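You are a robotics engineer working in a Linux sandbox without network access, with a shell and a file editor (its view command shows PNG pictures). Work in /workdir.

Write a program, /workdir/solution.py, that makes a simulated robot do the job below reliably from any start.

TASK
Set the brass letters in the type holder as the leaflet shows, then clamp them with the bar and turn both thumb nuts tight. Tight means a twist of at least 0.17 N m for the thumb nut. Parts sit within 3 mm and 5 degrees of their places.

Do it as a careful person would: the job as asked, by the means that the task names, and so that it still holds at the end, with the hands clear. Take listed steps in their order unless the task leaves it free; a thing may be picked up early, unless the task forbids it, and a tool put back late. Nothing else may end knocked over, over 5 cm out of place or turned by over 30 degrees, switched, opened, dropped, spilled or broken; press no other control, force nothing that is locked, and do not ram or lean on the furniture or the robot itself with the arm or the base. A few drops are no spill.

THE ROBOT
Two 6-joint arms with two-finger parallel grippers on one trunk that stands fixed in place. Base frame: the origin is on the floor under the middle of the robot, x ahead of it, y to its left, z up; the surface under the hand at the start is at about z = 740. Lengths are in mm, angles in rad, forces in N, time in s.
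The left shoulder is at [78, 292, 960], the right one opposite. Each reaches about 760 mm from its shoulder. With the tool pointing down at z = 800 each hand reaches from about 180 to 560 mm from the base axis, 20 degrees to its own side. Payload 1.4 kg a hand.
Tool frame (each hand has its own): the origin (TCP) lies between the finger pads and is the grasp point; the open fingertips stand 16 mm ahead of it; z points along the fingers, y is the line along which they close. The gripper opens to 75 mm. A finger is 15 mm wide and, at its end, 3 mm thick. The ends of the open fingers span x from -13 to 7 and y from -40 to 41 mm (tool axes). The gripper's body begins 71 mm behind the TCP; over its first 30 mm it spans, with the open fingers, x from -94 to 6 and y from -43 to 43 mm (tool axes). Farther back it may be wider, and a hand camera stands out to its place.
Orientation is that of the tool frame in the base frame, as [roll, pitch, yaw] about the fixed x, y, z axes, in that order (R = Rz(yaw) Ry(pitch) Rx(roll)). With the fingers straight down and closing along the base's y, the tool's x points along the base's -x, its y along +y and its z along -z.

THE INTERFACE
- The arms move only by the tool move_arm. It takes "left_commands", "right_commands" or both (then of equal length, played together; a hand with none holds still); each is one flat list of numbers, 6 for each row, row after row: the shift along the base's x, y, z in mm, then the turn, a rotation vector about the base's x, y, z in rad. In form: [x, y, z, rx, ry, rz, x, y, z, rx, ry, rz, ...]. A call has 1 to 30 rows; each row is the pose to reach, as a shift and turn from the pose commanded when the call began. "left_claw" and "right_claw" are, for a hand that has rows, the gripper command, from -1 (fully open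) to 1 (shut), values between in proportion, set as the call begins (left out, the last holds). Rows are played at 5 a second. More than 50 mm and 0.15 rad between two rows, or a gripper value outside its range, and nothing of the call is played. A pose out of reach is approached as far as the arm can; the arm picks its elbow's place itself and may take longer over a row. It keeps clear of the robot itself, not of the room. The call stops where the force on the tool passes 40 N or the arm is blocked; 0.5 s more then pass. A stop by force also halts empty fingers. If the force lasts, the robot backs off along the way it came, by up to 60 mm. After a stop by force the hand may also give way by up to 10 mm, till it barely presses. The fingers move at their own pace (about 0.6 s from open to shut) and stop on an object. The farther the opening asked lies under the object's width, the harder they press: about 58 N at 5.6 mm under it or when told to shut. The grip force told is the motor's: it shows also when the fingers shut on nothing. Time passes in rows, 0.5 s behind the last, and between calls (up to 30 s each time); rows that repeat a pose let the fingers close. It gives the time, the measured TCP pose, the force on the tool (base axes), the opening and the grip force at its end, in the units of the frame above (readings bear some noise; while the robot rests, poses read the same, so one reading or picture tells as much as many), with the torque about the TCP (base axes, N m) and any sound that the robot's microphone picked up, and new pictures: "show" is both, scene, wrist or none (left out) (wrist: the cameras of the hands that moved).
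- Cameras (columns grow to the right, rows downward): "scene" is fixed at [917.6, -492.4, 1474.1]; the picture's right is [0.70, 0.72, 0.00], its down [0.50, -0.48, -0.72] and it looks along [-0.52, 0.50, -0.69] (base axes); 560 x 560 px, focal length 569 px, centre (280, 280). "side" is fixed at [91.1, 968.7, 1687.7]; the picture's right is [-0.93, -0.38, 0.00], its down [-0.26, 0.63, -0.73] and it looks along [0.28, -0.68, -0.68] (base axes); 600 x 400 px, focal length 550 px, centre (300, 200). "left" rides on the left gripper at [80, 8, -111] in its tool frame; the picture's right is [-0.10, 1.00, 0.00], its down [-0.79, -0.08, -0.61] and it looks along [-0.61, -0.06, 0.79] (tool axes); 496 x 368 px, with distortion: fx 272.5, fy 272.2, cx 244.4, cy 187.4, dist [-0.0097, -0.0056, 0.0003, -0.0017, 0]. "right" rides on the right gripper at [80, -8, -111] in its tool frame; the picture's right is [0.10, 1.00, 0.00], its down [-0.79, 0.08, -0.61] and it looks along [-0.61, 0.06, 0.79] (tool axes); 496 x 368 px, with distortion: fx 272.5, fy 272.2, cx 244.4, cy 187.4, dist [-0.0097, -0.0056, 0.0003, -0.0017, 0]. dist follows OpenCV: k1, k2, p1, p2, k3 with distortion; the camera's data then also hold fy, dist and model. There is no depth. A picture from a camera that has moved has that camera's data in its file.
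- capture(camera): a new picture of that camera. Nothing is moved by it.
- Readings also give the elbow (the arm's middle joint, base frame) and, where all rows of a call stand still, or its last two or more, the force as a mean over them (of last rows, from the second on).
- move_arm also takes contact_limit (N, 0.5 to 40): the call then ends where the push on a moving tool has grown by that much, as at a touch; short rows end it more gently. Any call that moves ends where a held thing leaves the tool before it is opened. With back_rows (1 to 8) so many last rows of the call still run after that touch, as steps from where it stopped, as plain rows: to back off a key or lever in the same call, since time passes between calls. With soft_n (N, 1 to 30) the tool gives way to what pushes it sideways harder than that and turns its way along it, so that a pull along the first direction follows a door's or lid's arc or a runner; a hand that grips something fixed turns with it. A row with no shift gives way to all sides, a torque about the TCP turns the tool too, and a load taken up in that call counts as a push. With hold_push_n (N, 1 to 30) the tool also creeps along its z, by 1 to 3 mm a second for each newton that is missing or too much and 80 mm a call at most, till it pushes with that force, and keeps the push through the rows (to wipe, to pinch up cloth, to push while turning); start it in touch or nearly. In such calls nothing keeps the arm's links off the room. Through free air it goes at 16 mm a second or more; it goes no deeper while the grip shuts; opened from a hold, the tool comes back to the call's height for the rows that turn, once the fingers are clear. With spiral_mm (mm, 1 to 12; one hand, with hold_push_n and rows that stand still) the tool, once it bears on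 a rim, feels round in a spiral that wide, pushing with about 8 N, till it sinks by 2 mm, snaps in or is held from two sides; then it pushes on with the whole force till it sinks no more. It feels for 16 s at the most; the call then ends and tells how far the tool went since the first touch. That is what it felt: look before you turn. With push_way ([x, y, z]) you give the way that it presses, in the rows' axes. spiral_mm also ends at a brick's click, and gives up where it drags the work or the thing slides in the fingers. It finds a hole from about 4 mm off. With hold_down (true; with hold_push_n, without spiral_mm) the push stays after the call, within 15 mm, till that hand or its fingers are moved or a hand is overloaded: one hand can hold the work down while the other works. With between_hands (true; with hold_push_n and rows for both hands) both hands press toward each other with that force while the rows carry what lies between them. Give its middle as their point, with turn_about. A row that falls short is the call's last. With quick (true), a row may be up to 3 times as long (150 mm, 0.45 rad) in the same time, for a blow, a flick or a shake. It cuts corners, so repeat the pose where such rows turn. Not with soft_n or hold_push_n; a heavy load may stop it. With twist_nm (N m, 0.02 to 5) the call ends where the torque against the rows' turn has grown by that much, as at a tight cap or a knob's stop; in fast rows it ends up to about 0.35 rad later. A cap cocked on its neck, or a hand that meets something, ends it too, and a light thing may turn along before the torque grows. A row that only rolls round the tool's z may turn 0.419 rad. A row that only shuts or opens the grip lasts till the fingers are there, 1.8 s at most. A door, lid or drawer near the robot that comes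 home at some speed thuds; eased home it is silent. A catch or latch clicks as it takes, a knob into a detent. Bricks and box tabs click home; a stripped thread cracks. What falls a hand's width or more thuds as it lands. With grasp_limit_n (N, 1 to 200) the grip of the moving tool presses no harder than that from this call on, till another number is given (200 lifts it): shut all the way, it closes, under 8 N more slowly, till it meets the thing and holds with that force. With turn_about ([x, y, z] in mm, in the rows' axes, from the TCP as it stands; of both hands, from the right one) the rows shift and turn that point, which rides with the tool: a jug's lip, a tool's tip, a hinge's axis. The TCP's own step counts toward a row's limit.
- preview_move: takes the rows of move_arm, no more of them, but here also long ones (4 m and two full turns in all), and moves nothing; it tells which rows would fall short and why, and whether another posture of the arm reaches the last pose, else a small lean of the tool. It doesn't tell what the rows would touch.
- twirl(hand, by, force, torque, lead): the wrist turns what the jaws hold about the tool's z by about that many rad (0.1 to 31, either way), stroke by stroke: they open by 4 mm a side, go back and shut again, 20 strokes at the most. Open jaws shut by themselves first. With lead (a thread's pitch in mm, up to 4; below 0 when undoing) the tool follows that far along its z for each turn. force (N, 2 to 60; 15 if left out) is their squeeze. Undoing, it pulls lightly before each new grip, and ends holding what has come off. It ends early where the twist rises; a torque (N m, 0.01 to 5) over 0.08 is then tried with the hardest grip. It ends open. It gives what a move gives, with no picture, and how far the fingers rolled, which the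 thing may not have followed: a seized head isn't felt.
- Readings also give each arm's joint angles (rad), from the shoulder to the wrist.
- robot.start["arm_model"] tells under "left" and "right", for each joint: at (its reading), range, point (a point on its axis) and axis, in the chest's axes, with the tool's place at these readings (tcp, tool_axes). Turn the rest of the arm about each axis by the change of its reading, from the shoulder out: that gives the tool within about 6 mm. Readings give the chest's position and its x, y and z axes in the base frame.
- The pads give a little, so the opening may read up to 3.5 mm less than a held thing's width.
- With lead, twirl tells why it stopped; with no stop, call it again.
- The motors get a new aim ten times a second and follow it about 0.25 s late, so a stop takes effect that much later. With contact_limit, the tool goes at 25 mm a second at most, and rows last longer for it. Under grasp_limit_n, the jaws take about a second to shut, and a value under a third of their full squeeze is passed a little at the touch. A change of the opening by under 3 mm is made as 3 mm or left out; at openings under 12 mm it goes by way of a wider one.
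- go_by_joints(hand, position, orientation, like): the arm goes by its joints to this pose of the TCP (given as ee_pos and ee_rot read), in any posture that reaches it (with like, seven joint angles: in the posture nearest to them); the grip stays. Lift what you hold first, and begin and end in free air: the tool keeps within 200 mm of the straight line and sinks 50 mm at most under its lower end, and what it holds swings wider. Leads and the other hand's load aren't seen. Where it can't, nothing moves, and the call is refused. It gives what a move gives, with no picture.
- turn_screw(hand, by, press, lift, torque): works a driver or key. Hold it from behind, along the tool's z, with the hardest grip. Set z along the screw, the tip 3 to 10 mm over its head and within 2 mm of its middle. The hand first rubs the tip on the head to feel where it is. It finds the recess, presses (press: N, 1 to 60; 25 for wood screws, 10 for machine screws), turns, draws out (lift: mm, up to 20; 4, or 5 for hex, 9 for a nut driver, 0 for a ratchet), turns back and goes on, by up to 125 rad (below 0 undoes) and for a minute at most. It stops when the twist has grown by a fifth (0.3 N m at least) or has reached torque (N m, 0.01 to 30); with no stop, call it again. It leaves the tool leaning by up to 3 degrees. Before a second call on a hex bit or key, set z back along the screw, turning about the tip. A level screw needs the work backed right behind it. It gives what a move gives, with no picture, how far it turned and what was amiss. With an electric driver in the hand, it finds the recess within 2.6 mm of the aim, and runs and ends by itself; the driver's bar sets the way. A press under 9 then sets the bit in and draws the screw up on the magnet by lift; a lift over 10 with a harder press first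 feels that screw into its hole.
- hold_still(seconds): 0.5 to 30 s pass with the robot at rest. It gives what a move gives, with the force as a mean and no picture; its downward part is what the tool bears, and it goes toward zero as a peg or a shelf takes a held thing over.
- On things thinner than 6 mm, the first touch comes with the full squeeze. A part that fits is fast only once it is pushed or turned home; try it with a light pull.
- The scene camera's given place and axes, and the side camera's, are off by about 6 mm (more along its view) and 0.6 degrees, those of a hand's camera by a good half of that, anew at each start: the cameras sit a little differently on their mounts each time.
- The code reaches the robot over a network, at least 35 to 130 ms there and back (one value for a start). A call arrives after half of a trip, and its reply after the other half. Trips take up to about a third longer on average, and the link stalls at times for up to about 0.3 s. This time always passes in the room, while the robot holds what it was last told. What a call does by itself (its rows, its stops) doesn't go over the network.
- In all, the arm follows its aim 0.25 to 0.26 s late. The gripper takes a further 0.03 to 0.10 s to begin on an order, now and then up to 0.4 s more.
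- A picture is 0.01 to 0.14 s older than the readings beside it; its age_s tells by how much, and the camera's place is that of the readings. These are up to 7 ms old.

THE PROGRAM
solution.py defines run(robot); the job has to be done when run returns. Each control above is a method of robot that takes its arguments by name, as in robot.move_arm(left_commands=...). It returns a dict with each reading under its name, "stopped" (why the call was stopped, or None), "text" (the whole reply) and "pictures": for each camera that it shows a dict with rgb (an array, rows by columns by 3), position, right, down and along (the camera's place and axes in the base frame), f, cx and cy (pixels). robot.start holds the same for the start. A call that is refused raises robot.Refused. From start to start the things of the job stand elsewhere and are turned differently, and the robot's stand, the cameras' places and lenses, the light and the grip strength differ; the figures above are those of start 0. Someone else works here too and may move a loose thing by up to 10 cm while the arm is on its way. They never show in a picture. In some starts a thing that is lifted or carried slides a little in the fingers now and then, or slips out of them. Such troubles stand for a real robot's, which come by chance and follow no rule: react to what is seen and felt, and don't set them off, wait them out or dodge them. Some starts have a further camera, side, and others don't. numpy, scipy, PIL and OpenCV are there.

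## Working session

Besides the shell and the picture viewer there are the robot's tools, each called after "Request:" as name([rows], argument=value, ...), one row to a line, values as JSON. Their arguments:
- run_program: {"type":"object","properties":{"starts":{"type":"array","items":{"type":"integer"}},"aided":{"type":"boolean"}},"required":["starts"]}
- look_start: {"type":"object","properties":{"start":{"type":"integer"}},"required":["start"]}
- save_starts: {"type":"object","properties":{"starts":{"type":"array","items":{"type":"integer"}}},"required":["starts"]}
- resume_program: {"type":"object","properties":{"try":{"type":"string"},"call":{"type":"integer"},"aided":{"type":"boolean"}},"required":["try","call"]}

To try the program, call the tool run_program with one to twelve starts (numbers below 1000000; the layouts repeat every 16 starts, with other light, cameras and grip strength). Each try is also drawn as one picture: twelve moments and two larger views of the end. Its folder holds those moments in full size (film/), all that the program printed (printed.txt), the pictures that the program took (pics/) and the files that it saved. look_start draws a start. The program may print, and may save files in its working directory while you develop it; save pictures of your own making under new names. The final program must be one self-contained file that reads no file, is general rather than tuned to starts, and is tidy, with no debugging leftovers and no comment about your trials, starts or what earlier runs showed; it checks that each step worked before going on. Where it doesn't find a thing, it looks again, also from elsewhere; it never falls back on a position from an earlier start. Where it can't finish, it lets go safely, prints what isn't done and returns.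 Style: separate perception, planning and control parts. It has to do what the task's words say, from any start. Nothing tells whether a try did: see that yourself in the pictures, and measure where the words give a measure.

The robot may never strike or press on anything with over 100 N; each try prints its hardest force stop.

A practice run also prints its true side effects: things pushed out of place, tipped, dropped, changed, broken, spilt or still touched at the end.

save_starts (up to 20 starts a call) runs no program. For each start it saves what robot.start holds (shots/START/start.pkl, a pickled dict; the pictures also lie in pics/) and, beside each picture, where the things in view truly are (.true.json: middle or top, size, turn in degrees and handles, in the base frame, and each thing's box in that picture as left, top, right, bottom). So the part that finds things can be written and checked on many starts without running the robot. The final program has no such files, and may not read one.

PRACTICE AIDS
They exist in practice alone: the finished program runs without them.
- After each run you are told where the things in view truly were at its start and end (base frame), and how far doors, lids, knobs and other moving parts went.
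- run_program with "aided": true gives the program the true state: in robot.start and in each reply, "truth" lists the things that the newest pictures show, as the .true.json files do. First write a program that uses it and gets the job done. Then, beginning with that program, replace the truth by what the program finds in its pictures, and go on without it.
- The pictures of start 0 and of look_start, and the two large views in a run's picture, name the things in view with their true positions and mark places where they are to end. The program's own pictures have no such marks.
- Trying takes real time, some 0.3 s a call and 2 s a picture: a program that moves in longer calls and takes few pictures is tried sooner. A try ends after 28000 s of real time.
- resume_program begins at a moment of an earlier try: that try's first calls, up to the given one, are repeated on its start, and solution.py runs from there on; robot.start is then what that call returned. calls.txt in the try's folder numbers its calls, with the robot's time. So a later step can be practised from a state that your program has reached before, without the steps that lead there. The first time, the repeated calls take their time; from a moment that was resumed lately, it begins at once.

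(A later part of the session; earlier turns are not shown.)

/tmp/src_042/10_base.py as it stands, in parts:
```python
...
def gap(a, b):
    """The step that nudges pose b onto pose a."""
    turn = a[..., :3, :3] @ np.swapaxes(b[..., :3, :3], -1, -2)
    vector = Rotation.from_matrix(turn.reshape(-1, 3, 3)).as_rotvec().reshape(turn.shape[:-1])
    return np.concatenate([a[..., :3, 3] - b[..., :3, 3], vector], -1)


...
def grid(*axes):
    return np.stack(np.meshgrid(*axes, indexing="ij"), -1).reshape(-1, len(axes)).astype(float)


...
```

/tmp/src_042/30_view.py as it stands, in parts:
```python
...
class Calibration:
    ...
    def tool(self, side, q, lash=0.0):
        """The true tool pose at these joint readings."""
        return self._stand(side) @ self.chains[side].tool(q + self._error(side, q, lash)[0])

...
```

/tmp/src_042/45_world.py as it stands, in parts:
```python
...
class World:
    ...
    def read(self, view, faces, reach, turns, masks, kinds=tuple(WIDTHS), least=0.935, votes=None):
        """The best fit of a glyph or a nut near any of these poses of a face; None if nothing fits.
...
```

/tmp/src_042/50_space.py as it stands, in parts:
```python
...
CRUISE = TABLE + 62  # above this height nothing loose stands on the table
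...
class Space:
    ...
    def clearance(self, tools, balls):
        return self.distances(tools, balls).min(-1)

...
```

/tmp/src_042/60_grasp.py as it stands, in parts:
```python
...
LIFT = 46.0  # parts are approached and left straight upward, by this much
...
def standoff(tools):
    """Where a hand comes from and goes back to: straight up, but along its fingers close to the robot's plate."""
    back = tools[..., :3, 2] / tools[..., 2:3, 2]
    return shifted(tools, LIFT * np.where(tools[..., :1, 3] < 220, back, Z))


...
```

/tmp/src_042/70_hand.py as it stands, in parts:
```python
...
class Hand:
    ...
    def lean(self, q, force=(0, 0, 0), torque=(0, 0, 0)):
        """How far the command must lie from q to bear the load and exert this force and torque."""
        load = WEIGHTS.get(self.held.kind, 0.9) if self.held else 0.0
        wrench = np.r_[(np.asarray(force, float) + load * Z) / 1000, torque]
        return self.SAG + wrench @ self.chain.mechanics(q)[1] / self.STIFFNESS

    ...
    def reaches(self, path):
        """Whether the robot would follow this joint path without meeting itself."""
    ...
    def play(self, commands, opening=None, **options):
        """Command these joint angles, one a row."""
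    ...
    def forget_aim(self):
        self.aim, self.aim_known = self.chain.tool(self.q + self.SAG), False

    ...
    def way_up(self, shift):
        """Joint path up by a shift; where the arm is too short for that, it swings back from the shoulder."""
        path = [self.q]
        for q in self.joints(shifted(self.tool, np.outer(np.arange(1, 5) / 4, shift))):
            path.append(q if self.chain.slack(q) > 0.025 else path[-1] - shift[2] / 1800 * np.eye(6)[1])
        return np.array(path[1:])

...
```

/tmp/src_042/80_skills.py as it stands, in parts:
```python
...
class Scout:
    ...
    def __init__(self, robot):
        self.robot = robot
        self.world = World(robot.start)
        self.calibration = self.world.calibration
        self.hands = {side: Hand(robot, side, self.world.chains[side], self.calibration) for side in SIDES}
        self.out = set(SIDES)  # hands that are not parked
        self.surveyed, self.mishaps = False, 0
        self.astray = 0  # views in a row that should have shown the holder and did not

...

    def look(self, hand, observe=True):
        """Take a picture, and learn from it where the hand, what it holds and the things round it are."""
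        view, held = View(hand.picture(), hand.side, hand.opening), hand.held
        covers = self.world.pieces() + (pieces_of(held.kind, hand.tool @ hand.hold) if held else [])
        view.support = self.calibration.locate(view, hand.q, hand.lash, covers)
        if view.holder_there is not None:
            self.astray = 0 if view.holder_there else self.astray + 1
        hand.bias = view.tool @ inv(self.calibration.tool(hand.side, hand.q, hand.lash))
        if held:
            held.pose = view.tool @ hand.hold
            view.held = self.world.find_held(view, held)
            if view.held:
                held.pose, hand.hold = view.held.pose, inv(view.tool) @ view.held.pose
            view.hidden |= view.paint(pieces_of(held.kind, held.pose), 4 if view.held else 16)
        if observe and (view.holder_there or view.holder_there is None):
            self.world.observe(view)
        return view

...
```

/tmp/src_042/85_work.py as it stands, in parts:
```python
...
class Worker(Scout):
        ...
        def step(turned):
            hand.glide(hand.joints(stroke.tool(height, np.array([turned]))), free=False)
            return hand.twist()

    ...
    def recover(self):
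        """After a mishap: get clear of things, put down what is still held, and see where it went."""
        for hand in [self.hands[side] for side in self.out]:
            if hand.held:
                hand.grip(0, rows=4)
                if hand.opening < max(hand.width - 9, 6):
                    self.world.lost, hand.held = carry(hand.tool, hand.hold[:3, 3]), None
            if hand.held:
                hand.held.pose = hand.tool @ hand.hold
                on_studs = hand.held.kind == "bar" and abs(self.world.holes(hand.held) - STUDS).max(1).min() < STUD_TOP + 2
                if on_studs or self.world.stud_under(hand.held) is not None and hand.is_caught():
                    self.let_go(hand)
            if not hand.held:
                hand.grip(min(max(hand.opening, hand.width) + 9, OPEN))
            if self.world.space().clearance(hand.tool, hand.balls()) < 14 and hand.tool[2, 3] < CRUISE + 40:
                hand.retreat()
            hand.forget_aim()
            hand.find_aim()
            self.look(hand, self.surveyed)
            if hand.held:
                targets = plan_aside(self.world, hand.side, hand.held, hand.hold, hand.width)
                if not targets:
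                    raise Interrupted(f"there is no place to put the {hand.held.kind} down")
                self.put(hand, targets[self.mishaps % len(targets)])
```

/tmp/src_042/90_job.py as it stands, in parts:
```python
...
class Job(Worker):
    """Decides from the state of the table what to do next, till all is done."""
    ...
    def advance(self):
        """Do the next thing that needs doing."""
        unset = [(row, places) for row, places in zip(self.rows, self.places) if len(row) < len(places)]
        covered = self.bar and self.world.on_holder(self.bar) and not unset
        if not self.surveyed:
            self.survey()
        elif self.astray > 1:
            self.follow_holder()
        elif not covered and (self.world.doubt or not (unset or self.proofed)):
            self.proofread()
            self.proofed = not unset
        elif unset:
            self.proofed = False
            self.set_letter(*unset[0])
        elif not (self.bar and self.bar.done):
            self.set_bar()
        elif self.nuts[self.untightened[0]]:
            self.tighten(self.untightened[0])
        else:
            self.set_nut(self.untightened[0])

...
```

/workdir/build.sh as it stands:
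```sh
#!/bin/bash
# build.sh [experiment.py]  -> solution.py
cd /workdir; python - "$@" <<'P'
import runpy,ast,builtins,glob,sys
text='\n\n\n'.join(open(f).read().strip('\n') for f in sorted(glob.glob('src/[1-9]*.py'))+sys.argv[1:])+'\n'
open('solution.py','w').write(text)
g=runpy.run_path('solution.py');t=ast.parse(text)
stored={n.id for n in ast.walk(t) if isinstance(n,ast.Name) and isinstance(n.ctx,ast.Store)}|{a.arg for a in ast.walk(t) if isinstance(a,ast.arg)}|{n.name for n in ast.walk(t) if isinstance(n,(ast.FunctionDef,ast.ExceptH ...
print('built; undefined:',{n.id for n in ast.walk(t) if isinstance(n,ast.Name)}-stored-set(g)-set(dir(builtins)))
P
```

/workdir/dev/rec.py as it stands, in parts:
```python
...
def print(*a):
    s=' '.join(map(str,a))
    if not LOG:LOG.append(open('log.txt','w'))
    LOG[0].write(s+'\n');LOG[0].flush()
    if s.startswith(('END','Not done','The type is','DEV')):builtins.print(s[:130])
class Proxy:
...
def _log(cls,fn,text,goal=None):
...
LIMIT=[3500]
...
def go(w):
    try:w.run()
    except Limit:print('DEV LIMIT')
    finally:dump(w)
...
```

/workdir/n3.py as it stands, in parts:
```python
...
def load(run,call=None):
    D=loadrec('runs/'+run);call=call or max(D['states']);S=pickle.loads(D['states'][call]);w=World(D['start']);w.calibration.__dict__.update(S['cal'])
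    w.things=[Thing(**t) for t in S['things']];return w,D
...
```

```bash
cd /workdir && cat e5.py && sed -n 1,200p dev/rec.py | head -150
```

```text
def run(robot):
    LIMIT[0]=760;w=restore(robot,'040_start1009',332);VERBOSE[0]=True
    print(things());w.attempt(w.take_stock);print(things());go(w)


# ---- dev only
import pickle,time,traceback
np.set_printoptions(precision=1,suppress=True,linewidth=190)
REC=[];TAG=[''];W=[];STATES={};VERBOSE=[False]
import builtins
LOG=[]
def print(*a):
    s=' '.join(map(str,a))
    if not LOG:LOG.append(open('log.txt','w'))
    LOG[0].write(s+'\n');LOG[0].flush()
    if s.startswith(('END','Not done','The type is','DEV')):builtins.print(s[:130])
class Proxy:
    def __init__(s,robot,n=0):s.r=robot;s.start=robot.start;s.Refused=robot.Refused;s.n=n;s.clock=robot.start.get('clock',0)
    def __getattr__(s,name):
        def call(**k):
            s.n+=1
            try:r=getattr(s.r,name)(**k)
            except s.Refused as e:print('     REFUSED',name,e);raise
            s.clock=r.get('clock',s.clock)
            if name=='preview_move' and 'every row is in reach' not in r['text']:print('     preview:',r['text'][:60],'...',r['text'][r['text'].find('('):][:90])
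            if any(x in r.get('text','') for x in ('sound','heard','crack','thud')):print('     SOUND',[l for l in r['text'].split('\n') if any(x in l for x in ('sound','heard','crack','thud'))])
            if r.get('stopped'):print('     STOPPED',r['stopped'])
            return r
        return call
_pic=Hand.picture
def _picture(self):
    p=_pic(self);REC.append(dict(side=self.side,pic={k:v for k,v in p.items() if k!='rgb'},png=cv2.imencode('.png',p['rgb'])[1],q=self.q.copy(),lash=self.lash.copy(),opening=self.opening,tag=TAG[0],t=self.reply['clock'],
      held=self.held and (self.held.kind,self.hold.copy()),things=[(t.kind,t.pose.copy(),t.read,t.done,t.grain) for t in W[0].world.things] if W else []));return p
Hand.picture=_picture
_loc=Calibration.locate
def _locate(self,view,*a,**k):
    n=_loc(self,view,*a,**k);REC[-1].update(camera=view.camera,tool=view.tool,n=n,x=self.x.copy());return n
Calibration.locate=_locate
_init=Scout.__init__
def _i(self,robot):
    _init(self,robot);W[:]=[self]
Scout.__init__=_i
def clock():return W[0].robot.clock
GOAL=[None]
def where(hand):
    A=W[0].world.holder[:3,:3];g=gap(hand.tool@hand.hold,GOAL[0]);return '%s %s F%s'%(g[:3]@A,g[3:]@A/DEG,np.array(hand.reply[hand.side+'_force']))
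def _trace(cls,name):
    f=getattr(cls,name)
    def g(self,*a,**k):
        r=f(self,*a,**k)
        if GOAL[0] is not None and self.held:print('       %-7s'%name,where(self))
        return r
    setattr(cls,name,g)
_trace(Hand,'go');_trace(Hand,'press')
_look=Scout.look
def _l(self,hand,*a,**k):
    h0=hand.hold;t0=hand.tool;v=_look(self,hand,*a,**k)
    if VERBOSE[0]:
        s='     look #%d %s t%.0f n%d jump %s'%(len(REC)-1,hand.side[0],clock(),v.support,gap(hand.tool,t0)[:3])
        if hand.held:s+=(' ASTRAY%d'%self.astray if self.astray else '')+' held '+('%s f%.2f o%.2f'%(gap(hand.hold,h0)*[1,1,1,57,57,57],v.held.face,v.held.outline) if v.held else 'UNSEEN')
        print(s)
    return v
Scout.look=_l
def name(t):return '%s%s(%d,%d,%d%s)'%(t.kind,'!' if t.sure else '' if t.read else '?',*t.middle.round(),'' if t.upright else ' t%.0f'%(np.arccos(np.clip(t.pose[2,2],-1,1))/DEG))
def things():return ' '.join(name(t) for t in W[0].world.things if not t.done)
def _log(cls,fn,text,goal=None):
    f=getattr(cls,fn)
    def g(self,*a,**k):
        print('  %s %s  [t%.0f c%d]'%(fn.replace('take_hold','pick'),text(self,*a,**k),clock(),self.robot.n))
        if goal:GOAL[0]=goal(self,*a,**k)
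        try:return f(self,*a,**k)
        finally:
            if goal:GOAL[0]=None
    setattr(cls,fn,g)
_log(Worker,'take_hold',lambda s,m,*a:'%s %s w%.0f cost %.1f %s'%(name(m.thing),m.side,m.width,m.cost,'last' if m.last else ''))
_log(Worker,'put',lambda s,h,t:'%s tilt %.0f'%(t[:3,3],np.arccos(np.clip(t[2,2],-1,1))/DEG))
_log(Worker,'seat',lambda s,h,g,l:h.held.kind,lambda s,h,g,l:g)
_log(Scout,'inspect',lambda s,t:name(t))
for fn in ('take_stock','recover','proofread','search','follow_holder'):_log(Job,fn,lambda s:things() if fn=='search' else '')
_log(Job,'make_room',lambda s,t:name(t))
_st=World.stands
def _stands(self,view,kind,place):
    r=_st(self,view,kind,place);_,l,f=read_face(view,place,6,(kind,),[0],view.hidden)[0];fit=fit_part(view,kind,f,LEVEL,(view.hidden,1+view.hidden),(2,2,2))
    g=gap(fit.pose,place);print('     stands',kind,r,'%.2f'%fit.face,(g[:3]@self.holder[:3,:3])[:2],'%.1f'%(g[5]/DEG));return r
World.stands=_stands
def pack(w):
    T=list(w.world.things);tp=lambda t:{k:v for k,v in t.__dict__.items() if k!='views'}
    return pickle.dumps(dict(cal={k:v for k,v in w.calibration.__dict__.items() if k!='chains'},things=[tp(t) for t in T],
      job={k:v for k,v in w.__dict__.items() if k not in('robot','world','calibration','hands','rows','nuts')},nuts=[T.index(n) if n in T else None for n in w.nuts],rows=[[T.index(b) for b in r if b in T] for r in w.rows],
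      hands={s:{k:v for k,v in h.__dict__.items() if k not in('robot','chain','calibration','reply','held')} for s,h in w.hands.items()}))
def restore(robot,path,call):
    D=pickle.load(open('/workdir/runs/'+path+'/rec.pkl','rb'));S=pickle.loads(D['states'][call])
    p=Proxy(robot,call);p.start=D['start'];w=Job(p);w.calibration.__dict__.update(S['cal']);w.calibration.home=S['cal'].get('home',w.world.holder)
    w.world.things=[Thing(**t) for t in S['things']];w.__dict__.update({k:v for k,v in S['job'].items() if k!='places'});w.surveyed=True;w.rows=[[w.world.things[i] for i in r] for r in S['rows']]
    w.nuts=[None if i is None else w.world.things[i] for i in S.get('nuts',[None,None])]
    for s,h in w.hands.items():h.__dict__.update(S['hands'][s])
    return w
_adv=Job.advance
def _advance(self):
    STATES[self.robot.n]=pack(self);TAG[0]='work';VERBOSE[0]=self.surveyed
    if len(STATES)==2:print('survey done t%.0f'%clock(),self.calibration.x[60:]);print(things())
    return _adv(self)
Job.advance=_advance
def dump(w):
    cal={k:v for k,v in w.calibration.__dict__.items() if k!='chains'};STATES[w.robot.n]=pack(w)
    pickle.dump(dict(start=dict(w.robot.start),rec=REC,cal=cal,states=STATES),open('rec.pkl','wb'))
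    print('END t%.0f call %d mishaps %d rows'%(clock(),w.robot.n,w.mishaps),[''.join(b.kind for b in r) for r in w.rows],things())
def state(hand,ref=None,tag=''):
    H=W[0].world.holder;r=hand.reply;s=hand.side;p=inv(H)@hand.tool@(hand.hold if hand.held else np.eye(4))
    lag=gap(hand.aim,hand.chain.tool(hand.q+hand.SAG))
    print('    %-8s t%.0f p%s yaw %.1f F%s M%s lag%s %s op%.1f g%.0f %s'%(tag,clock(),p[:3,3],heading(p[:3,0])/DEG,np.array(r[s+'_force']),r[s+'_ft_torque'],lag[:3],lag[3:]/DEG,hand.opening,r[s+'_grip_force'],r.get('sound') or ''))

_log(Worker,'lay_bar',lambda s,h,g:'',lambda s,h,g:g)
_log(Worker,'lower_bar_end',lambda s,m,e:e)
_log(Worker,'start_nut',lambda s,h,k,g:'%s %.0f'%(k.side,k.angle/DEG))
_log(Job,'seek_bar',lambda s:'')
_w=where
def where(hand):
    if hand.held.kind!='bar':return _w(hand)
    h=W[0].world.holes(Thing('bar',hand.tool@hand.hold))-STUDS;return '%s %s F%s'%(h[0],h[1],np.array(hand.reply[hand.side+'_force']))
def _after(cls,fn,text):
    f=getattr(cls,fn)
    def g(self,*a,**k):
        r=f(self,*a,**k);print('     %s %s'%(fn,text(self,r,*a)));return r
    setattr(cls,fn,g)
_after(World,'locate_bar',lambda s,r,b,v:'%s %s %s'%(r,(s.holes(b)-STUDS).ravel(),b.middle))
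_fbe=find_bar_end
def find_bar_end(v,p,h):
    r=_fbe(v,p,h);print('     bar end #%d'%(len(REC)-1),r);return r
_after(Hand,'is_caught',lambda s,r,*a:r)
_after(Groping,'sank',lambda s,r,a,b:'%s %s'%(r,b))
_after(World,'nut_height',lambda s,r,*a:r and '%.1f'%r)
_after(Worker,'pull_tight',lambda s,r,h,k,z:'%.2f read %s tilt %.0f angle %.0f'%(r,' '.join('%.2f'%x for x in TW[-14:]),np.arccos(-k.pinch[2,2])/DEG,k.angle/DEG))
TW=[];_tw=Hand.twist
def _twist(s):TW.append(_tw(s));return TW[-1]
Hand.twist=_twist
_after(Worker,'turn',lambda s,r,h,k,z:'  h%.1f M%.2f lag %.1f F%s g%.0f %s t%.0f'%(z,_tw(h),gap(h.aim,h.chain.tool(h.q))[5]/DEG,np.array(h.reply[h.side+'_force']),h.reply[h.side+'_grip_force'],'SOUND '+h.reply['text'][:300] if 'sound' in h.reply['text'] or 'hear' in h.reply['text'] else '',clock()))
LIMIT=[3500]
class Limit(BaseException):pass
_adv2=Job.advance
def _advance2(self):
    if clock()>LIMIT[0] or self.mishaps>24:raise Limit('dev limit')
    try:return _adv2(self)
    except (Interrupted,self.robot.Refused):raise
    except Exception:print('BUG',traceback.format_exc()[-900:]);raise
Job.advance=_advance2
def go(w):
    try:w.run()
    except Limit:print('DEV LIMIT')
    finally:dump(w)
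_ci=Hand.close_in
def _close_in(s,goal):
    a=gap(s.tool,goal)[:3];n=s.robot.n;_ci(s,goal)
```

```bash
cd /workdir && cat > e6.py <<'E'
def run(robot):
    s=robot.start
    print(s['text'][:900])
    print(s['right_joint angles'],s['right_ee_pos'],s['right_ee_rot'],s['right_elbow'])
    for d in ([0,0,0],[0,0,20],[20,0,0],[40,0,0],[0,-20,0],[-20,0,0],[0,20,0],[30,-30,20]):
        print(d,robot.preview_move(right_commands=d+[0,0,0])['text'][:260])
E
cp e6.py solution.py; sed -n 1,12p src/60_grasp.py; grep -n "def standoff" -A8 src/*.py
```

```text
# ======================================================================================
# Planning: grasps, and putting a part down on the way to take it anew
# ======================================================================================

LIFT = 46.0  # parts are approached and left straight upward, by this much
TIPPED = 15 * DEG  # a block let go at this tilt falls flat
SLOT_TILT = 10  # degrees: a block enters its slot with one edge of its foot first
MARGINS = ((2.5, 12.0), (0.0, 8.0))  # clearance, and opening beyond the part's width: as a rule, and at a pinch


def pad_points(step, low):
    """Points on the inner face of a finger."""
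src/60_grasp.py:60:def standoff(tools):
src/60_grasp.py-61-    """Where a hand comes from and goes back to: straight up, but along its fingers close to the robot's plate."""
src/60_grasp.py-62-    back = tools[..., :3, 2] / tools[..., 2:3, 2]
src/60_grasp.py-63-    return shifted(tools, LIFT * np.where(tools[..., :1, 3] < 220, back, Z))
src/60_grasp.py-64-
src/60_grasp.py-65-
src/60_grasp.py-66-def grasp_costs(world, thing, places, least, play, ways=None, rise=1.0):
src/60_grasp.py-67-    """The cost of each grasp with each arm, for a part at each of these poses and up to this share of the standoff."""
src/60_grasp.py-68-    grasps, widths = (ways or grasps_of(thing.kind))[:2]
```

Request:
resume_program(try="042_start1021", call=88)

```text
start 1021: the program ran to its end; ended at 145 s after 8 calls; force stops 0; side effects: none; picture: runs/043_start1021/film.png
truly, at the start (base frame, mm): type holder middle [380.0, -55.0, 758.0], turned -90.0 degrees; letter o block middle [178.0, 261.0, 750.0], turned 129.0 degrees; letter r block middle [321.0, 246.0, 763.0], turned -28.0 degrees; letter r block middle [447.0, -270.0, 763.0], turned -90.0 degrees; letter a block middle [421.0, 299.0, 763.0], turned -44.0 degrees; letter v block middle [252.0, -270.0, 763.0], turned -90.0 degrees; letter e block middle [397.0, 247.0, 763.0], turned -33.0 degrees; letter l block middle [435.0, 167.0, 763.0], turned 21.0 degrees; letter a block middle [177.0, 178.0, 750.0], turned -2.0 degrees; letter t block middle [193.0, -489.0, 755.0], turned 178.0 degrees; letter e block middle [342.0, 135.0, 763.0], turned -69.0 degrees; letter l block middle [179.0, 221.0, 755.0], turned 99.0 degrees; letter i block middle [283.0, 271.0, 763.0], turned 149.0 degrees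; letter e block middle [517.0, 224.0, 749.0], turned -168.0 degrees; letter r block middle [417.0, -505.0, 755.0], turned 19.0 degrees; clamp bar middle [350.0, -420.0, 760.0], turned 0.0 degrees
truly, at the end (base frame, mm): type holder middle [380.0, -55.0, 758.0], turned -90.0 degrees; letter o block middle [178.0, 261.0, 750.0], turned 129.0 degrees; letter r block middle [321.0, 246.0, 763.0], turned -28.0 degrees; letter r block middle [447.0, -270.0, 763.0], turned -90.0 degrees; letter a block middle [421.0, 299.0, 763.0], turned -44.0 degrees; letter v block middle [252.0, -270.0, 763.0], turned -90.0 degrees; letter e block middle [397.0, 247.0, 763.0], turned -33.0 degrees; letter l block middle [435.0, 167.0, 763.0], turned 21.0 degrees; letter a block middle [177.0, 178.0, 750.0], turned -2.0 degrees; letter t block middle [193.0, -489.0, 755.0], turned 178.0 degrees; letter e block middle [342.0, 135.0, 763.0], turned -69.0 degrees; letter l block middle [179.0, 221.0, 755.0], turned 99.0 degrees; letter i block middle [283.0, 271.0, 763.0], turned 149.0 degrees; letter e block middle [517.0, 224.0, 749.0], turned -168.0 degrees; letter r block middle [417.0, -505.0, 755.0], turned 19.0 degrees; clamp bar middle [350.0, -420.0, 760.0], turned 0.0 degrees
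clock: 144.0
left_ee_pos: [289.4, 419.8, 962.6]
left_ee_rot: [-3.14, 0.002, -2.736]
left_force: [-0.6, 0.0, -0.4]
left_mean force: [-0.02, -0.55, 0.28]
left_ft_torque: [0.01, -0.02, 0.0]
left_opening: 75.0
left_grip_force: 0.1
left_joint angles: [-0.471, 0.117, 0.0, 1.77, 1.253, 1.569, -0.066]
left_elbow: [105.1, 322.9, 1221.9]
right_ee_pos: [191.9, 253.4, 869.3]
right_ee_rot: [2.775, -0.269, 2.7]
right_force: [1.8, 2.3, -0.3]
right_mean force: [1.44, 2.73, -0.29]
right_ft_torque: [-0.03, 0.04, 0.02]
right_opening: 75.0
right_grip_force: 0.0
right_joint angles: [1.196, 0.878, 0.0, 1.143, 0.726, 1.346, 1.733]
right_elbow: [142.0, -92.0, 1129.0]
right joints allow a turn about the tool's z of: [0.0, -2.094]
chest position: [0.0, 0.1, 960.3]
chest axes: [[1.0, 0.0, 0.0], [0.0, 1.0, 0.0], [0.0, 0.0, 1.0]]
[1.196, 0.878, 0.0, 1.143, 0.726, 1.346, 1.733] [191.9, 253.4, 869.3] [2.775, -0.269, 2.7] [142.0, -92.0, 1129.0]
[0, 0, 0] every row is in reach
[0, 0, 20] every row is in reach
[20, 0, 0] every row is in reach
[40, 0, 0] every row is in reach
[0, -20, 0] right hand would fall short: row 1 (row 1: the arm would meet the robot's body; short by 19.0 mm and 0.0 rad; no clear posture reaches the last pose from here; it does with the tool turned by [-0.227, 0.105, 0.07] rad about the base axes)
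[-20, 0, 0] right hand would fall short: row 1 (row 1: the arm would meet the robot's body; short by 20.0 mm and 0.0 rad; no clear posture reaches the last pose from here)
[0, 20, 0] right hand would fall short: row 1 (row 1: the arm would meet the robot's body; short by 19.0 mm and 0.0 rad; no clear posture reaches the last pose from here)
[30, -30, 20] every row is in reach
```

```bash
cd /workdir && cat dev/ed.py && grep -n "upset" src/*.py dev/rec.py && cat e4.py sm.sh lg.sh && sed -n 150,220p dev/rec.py
```

```text
def sub(p,a,b,n=1):
    p='/workdir/'+p;s=open(p).read()
    if s.count(a)<1 or (n and s.count(a)!=n):print('FAILED sub',p,repr(a[:70]),s.count(a));return
    open(p,'w').write(s.replace(a,b))
def between(p,a,b,new):
    p='/workdir/'+p;s=open(p).read()
    try:i=s.index(a);j=s.index(b,i+1) if b else len(s)
    except ValueError:print('FAILED between',p,a,b);return
    open(p,'w').write(s[:i]+new+s[j:])
src/45_world.py:59:        self.doubt = False  # a part that was set may have been upset since
src/90_job.py:17:        self.proofed = self.upset = False
src/90_job.py:266:            if self.upset:
src/90_job.py:268:            self.upset = False
src/90_job.py:272:            self.upset, self.mishaps = True, self.mishaps + 1
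src/90_job.py:273:        return not self.upset
def run(robot):go(Job(Proxy(robot)))
#!/bin/bash
# sm.sh RUNPREFIX: one summary per start
for d in runs/$1_start*; do echo "== $d $(grep -c '^  pick' $d/log.txt) picks, $(grep -c '^  inspect' $d/log.txt) inspects, $(grep -c '^  search' $d/log.txt) searches, $(grep -c 'lower_bar' $d/log.txt) lowers, $(grep -c 'sank' $d/log.txt) touches, $(grep -c 'make_room' $d/log.txt) make_room; $(grep '^END' $d/log.txt | cut -c1-32)"; grep -h "^Trying\|^BUG\|SOUND\|STOPPED\|REFUSED\|Not done\|DEV" $d/log.txt | cut -c1-110 | sort | uniq -c | sort -rn | head -8; done
#!/bin/bash
# compact log: lg.sh run_dir
grep -v "^       " runs/$1/log.txt | awk '!/look #/' | sed -E 's/^  (recover|search) .*\[/  \1 [/; s/ cost [0-9.]+//; s/  \[t([0-9]+) c([0-9]+)\]/ @\1/; s/^ +//' | cut -c1-110 | awk '/^stands/&&/True/{next}{printf "%s%s", $0, (/^pick/||/^Trying/||/^recover/||/^inspect/)?"; ":"\n"}'
    a=gap(s.tool,goal)[:3];n=s.robot.n;_ci(s,goal)
    if s.robot.n>n:print('     close_in',a,'x%d'%(s.robot.n-n),gap(s.tool,goal)[:3])
Hand.close_in=_close_in
_gr=Hand.grip
def _grip(s,opening,*a,**k):
    _gr(s,opening,*a,**k)
    if opening==0 and not 16<s.opening<25:print('     shut to %.1f'%s.opening)
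Hand.grip=_grip
```

```bash
cd /workdir && PYTHONPATH=. python - <<'P'
from dev.ed import *
sub('src/90_job.py',"self.proofed = self.upset = False","self.proofed = False")
sub('src/90_job.py','''            if self.upset:
                self.recover()
            self.upset = False
            step()
''','''            if self.setbacks:
                self.recover()
            step()
            self.setbacks = 0
''')
sub('src/90_job.py','''            self.upset, self.mishaps = True, self.mishaps + 1
        return not self.upset
''','''            self.setbacks, self.mishaps = self.setbacks + 1, self.mishaps + 1
        return not self.setbacks
''')
sub('src/80_skills.py','''        self.surveyed, self.mishaps = False, 0
''','''        self.surveyed = False
        self.mishaps = self.setbacks = 0  # steps that failed: in all, and in a row
''')
sub('src/80_skills.py','''    def look(self, hand, observe=True):
''','''    def break_free(self, hand):
        """Move a hand a little way into the open, for the robot's own body may hem it in where it is."""
        space, balls = self.world.space(), hand.balls()
        shifts = [*LIFT * grid((1, 0, -0.7), (0, -0.7, 0.7), (0.7,)), gap(standoff(hand.tool), hand.tool)[:3]]
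        ways = np.roll([hand.way_up(shift) for shift in shifts], 2 - self.setbacks, 0)
        needed = min(14.0, space.clearance(hand.tool, balls) - 1)
        hand.forget_aim()
        for way in ways[space.clearance(self.calibration.tool(hand.side, ways), balls).min(1) >= needed]:
            if hand.reaches(way + hand.lean(hand.q)):
                return hand.play(way + hand.lean(hand.q))

    def look(self, hand, observe=True):
''')
sub('src/85_work.py','''            if self.world.space().clearance(hand.tool, hand.balls()) < 14 and hand.tool[2, 3] < CRUISE + 40:
''','''            if self.setbacks > 1:
                self.break_free(hand)
            if self.world.space().clearance(hand.tool, hand.balls()) < 14 and hand.tool[2, 3] < CRUISE + 40:
''')
sub('dev/rec.py',"_log(Job,'make_room'","_log(Scout,'break_free',lambda s,h:'%s %s'%(h.side,h.tool[:3,3]))\n_log(Job,'make_room'")
P
grep -n "def tool" -A14 src/35_fit.py src/30_view.py src/45_world.py | head -40; ./build.sh dev/rec.py e4.py
```

```text
src/30_view.py:266:    def tool(self, side, q, lash=0.0):
src/30_view.py-267-        """The true tool pose at these joint readings."""
src/30_view.py-268-        return self._stand(side) @ self.chains[side].tool(q + self._error(side, q, lash)[0])
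src/30_view.py-269-
src/30_view.py-270-    def joints(self, side, tool):
src/30_view.py-271-        """The joint readings at which the tool truly has this pose (NaN if out of reach)."""
src/30_view.py-272-        q = self.chains[side].joints(inv(self._stand(side)) @ tool)
src/30_view.py-273-        rough = np.nan_to_num(q) - self.x[self.PART[side]][:6]
src/30_view.py-274-        return q - self._error(side, rough, 0.0)[0]
src/30_view.py-275-
src/30_view.py-276-    def _predict(self, side, q, lash):
src/30_view.py-277-        """Camera poses, their derivatives by the arm's unknowns, and the scatter of single poses."""
src/30_view.py-278-        error, torque = self._error(side, q, lash)
src/30_view.py-279-        tool, jacobian, _ = self.chains[side].mechanics(q + error)
src/30_view.py-280-        tool = self._stand(side) @ tool
built; undefined: set()
```

```bash
cd /workdir && cat > e6.py <<'E'
def run(robot):
    D=pickle.load(open('/workdir/runs/040_start1009/rec.pkl','rb'))
    p=Proxy(robot,88);p.start={**D['start'],**{k:v for k,v in robot.start.items() if k!='pictures'}}
    w=Job(p);w.setbacks=1;LIMIT[0]=620;go(w)
E
./build.sh dev/rec.py e6.py
```

```text
built; undefined: set()
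```

Request:
resume_program(try="042_start1021", call=88)

```text
start 1021: the program ran to its end; ended at 643 s after 314 calls; force stops 0; side effects: none; picture: runs/044_start1021/film.png
truly, at the start (base frame, mm): type holder middle [380.0, -55.0, 758.0], turned -90.0 degrees; letter o block middle [178.0, 261.0, 750.0], turned 129.0 degrees; letter r block middle [321.0, 246.0, 763.0], turned -28.0 degrees; letter r block middle [447.0, -270.0, 763.0], turned -90.0 degrees; letter a block middle [421.0, 299.0, 763.0], turned -44.0 degrees; letter v block middle [252.0, -270.0, 763.0], turned -90.0 degrees; letter e block middle [397.0, 247.0, 763.0], turned -33.0 degrees; letter l block middle [435.0, 167.0, 763.0], turned 21.0 degrees; letter a block middle [177.0, 178.0, 750.0], turned -2.0 degrees; letter t block middle [193.0, -489.0, 755.0], turned 178.0 degrees; letter e block middle [342.0, 135.0, 763.0], turned -69.0 degrees; letter l block middle [179.0, 221.0, 755.0], turned 99.0 degrees; letter i block middle [283.0, 271.0, 763.0], turned 149.0 degrees; letter e block middle [517.0, 224.0, 749.0], turned -168.0 degrees; letter r block middle [417.0, -505.0, 755.0], turned 19.0 degrees; clamp bar middle [350.0, -420.0, 760.0], turned 0.0 degrees
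truly, at the end (base frame, mm): type holder middle [380.0, -55.0, 758.0], turned -90.0 degrees; letter o block middle [178.0, 261.0, 750.0], turned 129.0 degrees; letter r block middle [321.0, 246.0, 763.0], turned -28.0 degrees; letter r block middle [447.0, -270.0, 763.0], turned -90.0 degrees; letter a block middle [421.0, 299.0, 763.0], turned -44.0 degrees; letter v block middle [252.0, -270.0, 763.0], turned -90.0 degrees; letter e block middle [397.0, 247.0, 763.0], turned -33.0 degrees; letter l block middle [435.0, 167.0, 763.0], turned 21.0 degrees; letter a block middle [177.0, 178.0, 750.0], turned -2.0 degrees; letter t block middle [193.0, -489.0, 755.0], turned 178.0 degrees; letter e block middle [342.0, 135.0, 763.0], turned -69.0 degrees; letter l block middle [179.0, 221.0, 755.0], turned 99.0 degrees; letter i block middle [283.0, 271.0, 763.0], turned 149.0 degrees; letter e block middle [517.0, 224.0, 749.0], turned -168.0 degrees; letter r block middle [417.0, -505.0, 755.0], turned 19.0 degrees; clamp bar middle [350.0, -420.0, 760.0], turned 0.0 degrees
DEV LIMIT
END t642 call 402 mishaps 7 rows ['', '']
```

```bash
cd /workdir && cut -c1-170 runs/044_start1021/log.txt | head -70
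```

```text
  recover   [t144 c88]
Trying again: the right arm stopped: out of reach.
  recover   [t146 c90]
  break_free right [191.1 252.  865. ]  [t147 c91]
  break_free left [288.8 419.7 961.2]  [t159 c97]
Trying again: the type holder was not found.
  recover   [t238 c148]
  break_free right [244.4  -7.7 873.7]  [t239 c149]
survey done t250 [0. 0. 0. 0. 0. 0. 0. 0. 0.]

Trying again: the type holder was not found.
  recover   [t318 c198]
  break_free right [271.9 -39.4 822.3]  [t319 c199]
Trying again: the type holder was not found.
  recover   [t397 c248]
  break_free right [222.4  53.  821. ]  [t398 c249]
Trying again: the type holder was not found.
  recover   [t476 c298]
  break_free right [256.9 134.6 828.9]  [t477 c299]
Trying again: the type holder was not found.
  recover   [t551 c347]
  break_free right [116.3 134.2 912. ]  [t552 c348]
Trying again: the type holder was not found.
  recover   [t629 c396]
  break_free right [211.  301.4 952.3]  [t630 c397]
DEV LIMIT
END t642 call 402 mishaps 7 rows ['', ''] 
```

```bash
cd /workdir && grep -n "start\[" src/*.py | cut -c1-170; cat > e6.py <<'E'
def run(robot):
    D=pickle.load(open('/workdir/runs/040_start1009/rec.pkl','rb'))
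    p=Proxy(robot,88);p.start=D['start']
    w=Job(p);w.setbacks=1;LIMIT[0]=760
    for h in w.hands.values():h.read(robot.start);h.forget_aim()
    go(w)
E
./build.sh dev/rec.py e6.py
```

```text
src/10_base.py:102:        model = start["arm_model"][side]
src/10_base.py:103:        chest = np.array(start["chest position"], float)
src/45_world.py:53:            turn = Rotation.from_euler("xyz", start[f"{side}_ee_rot"]).as_rotvec()
src/45_world.py:54:            mounts[side] = inv(pose(start[f"{side}_ee_pos"], turn)) @ camera_pose(start["pictures"][side])
src/55_route.py:17:    for azimuth in (start[0], (start[0] + goal[0]) / 2, goal[0]):
src/55_route.py:18:        middle = np.array([azimuth, 0.15, 1.65, 1.15, 0, (start[5] + goal[5]) / 2])
built; undefined: set()
```

Request:
resume_program(try="042_start1021", call=88)

```text
start 1021: the program ran to its end; ended at 765 s after 346 calls; force stops 0; side effects: none; picture: runs/045_start1021/film.png
truly, at the start (base frame, mm): type holder middle [380.0, -55.0, 758.0], turned -90.0 degrees; letter o block middle [178.0, 261.0, 750.0], turned 129.0 degrees; letter r block middle [321.0, 246.0, 763.0], turned -28.0 degrees; letter r block middle [447.0, -270.0, 763.0], turned -90.0 degrees; letter a block middle [421.0, 299.0, 763.0], turned -44.0 degrees; letter v block middle [252.0, -270.0, 763.0], turned -90.0 degrees; letter e block middle [397.0, 247.0, 763.0], turned -33.0 degrees; letter l block middle [435.0, 167.0, 763.0], turned 21.0 degrees; letter a block middle [177.0, 178.0, 750.0], turned -2.0 degrees; letter t block middle [193.0, -489.0, 755.0], turned 178.0 degrees; letter e block middle [342.0, 135.0, 763.0], turned -69.0 degrees; letter l block middle [179.0, 221.0, 755.0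], turned 99.0 degrees; letter i block middle [283.0, 271.0, 763.0], turned 149.0 degrees; letter e block middle [517.0, 224.0, 749.0], turned -168.0 degrees; letter r block middle [417.0, -505.0, 755.0], turned 19.0 degrees; clamp bar middle [350.0, -420.0, 760.0], turned 0.0 degrees
truly, at the end (base frame, mm): type holder middle [380.0, -55.0, 758.0], turned -90.0 degrees; letter o block middle [349.0, -289.0, 758.0], turned -66.0 degrees; letter r block middle [321.0, 246.0, 763.0], turned -28.0 degrees; letter r block middle [447.0, -270.0, 763.0], turned -90.0 degrees; letter a block middle [421.0, 299.0, 763.0], turned -44.0 degrees; letter v block middle [252.0, -270.0, 763.0], turned -90.0 degrees; letter e block middle [397.0, 247.0, 763.0], turned -33.0 degrees; letter l block middle [435.0, 167.0, 763.0], turned 21.0 degrees; letter a block middle [363.0, 408.0, 750.0], turned 104.0 degrees; letter t block middle [193.0, -489.0, 755.0], turned 178.0 degrees; letter e block middle [342.0, 135.0, 763.0], turned -69.0 degrees; letter l block middle [270.0, 170.0, 763.0], turned -28.0 degrees; letter i block middle [283.0, 271.0, 763.0], turned 149.0 degrees; letter e block middle [353.0, 310.0, 763.0], turned 130.0 degrees; letter r block middle [417.0, -505.0, 755.0], turned 19.0 degrees; clamp bar middle [350.0, -420.0, 760.0], turned 0.0 degrees
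DEV LIMIT
END t765 call 434 mishaps 1 rows ['', ''] E!(343,124,763) R!(325,236,763) F!(385,157,763) I!(288,262,763) E!(402,234,763) L!(437,1
```

```bash
cd /workdir && ./lg.sh 045_start1021 | cut -c1-260 | head -50; grep "survey done" -A1 runs/045_start1021/log.txt
```

```text
recover [t144 c88]; Trying again: the right arm stopped: out of reach.; recover [t146 c90]; break_free right [191.1 252.  865. ] @147
break_free left [288.8 419.7 961.2] @159
take_stock  @236
inspect lump?(515,207,753) @262; inspect lump?(180,176,753) @273; inspect lump?(183,255,753) @280; inspect L?(521,208,748 t90) @284; inspect I?(178,263,750 t96) @288; inspect lump?(166,171,753) @297; inspect L?(521,208,748 t90) @305; inspect V?(182,256,751 t90
E!(342,124,763) R(325,237,763) F(384,158,763) I!(288,262,763) E!(401,234,763) L!(437,153,763) A!(427,285,763) 
search [t383 c230]
search [t392 c233]
search [t395 c236]
search [t398 c239]
inspect lump?(514,205,753) @408; inspect I?(521,208,746 t90) @413; inspect L?(521,208,748 t90) @418; make_room T?(179,172,750 t90) @424
pick L!(182,215,755) left w17 last @424; put [275. 160. 748.] tilt 0 @442
make_room T?(179,172,750 t90) @457
pick lump?(179,172,753) left w38 last @457; put [375. 400. 740.] tilt 0 @474
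inspect V?(373,397,751 t90) @490; inspect V?(373,397,751 t90) @495; inspect V?(371,398,751 t90) @506; pick L?(520,207,748 t90) left w18  @517; put [360.  286.1 756.5] tilt 90 @538
inspect T?(354,299,758 t90) @552; inspect T?(353,301,758 t90) @562; inspect T?(354,299,758 t90) @573; pick T?(353,301,758 t90) left w18 last @584; put [355. 300. 748.] tilt 0 @597
make_room V?(182,256,751 t90) @616
make_room lump?(182,256,753) @616
inspect lump?(182,256,753) @616; make_room T?(182,257,750 t90) @627
make_room lump?(182,257,753) @627
inspect lump?(182,257,753) @627; make_room V?(183,255,751 t90) @632
pick lump?(183,255,753) left w38 last @632; close_in [-1.8  0.3  2.7] x1 [ 0.6 -0.1  1.6]
put [255.   0. 740.] tilt 0 @650
inspect I?(256,8,750 t96) @665; inspect V?(252,-1,751 t90) @670; inspect V?(254,-1,751 t90) @681; pick V?(252,-3,751 t90) right w18  @691; put [ 340.  -313.9  759. ] tilt 90 @724
inspect T?(336,-302,758 t90) @739; inspect T?(336,-303,758 t90) @743; inspect T?(336,-300,758 t90) @754; DEV LIMIT
END t765 call 434 mishaps 1 rows ['', ''] E!(343,124,763) R!(325,236,763) F!(385,157,763) I!(288,262,763) E!(4
survey done t383 [ 374.   -66.9   -0.   353.7  224.3   -0.   332.9 -356.5   -0. ]
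E!(342,124,763) R(325,237,763) F(384,158,763) I!(288,262,763) E!(401,234,763) L!(437,153,763) A!(427,285,763) L!(182,215,755) P!(256,228,763) V?(182,256,751 t90) T?(179,172,750 t90) bar(330,-432,759) nut(357,-394,753) R!(443,-285,763) nut(457,-354,753) R!(404,-523,755) V!(238,-277,763) T!(170,-495,755)
```

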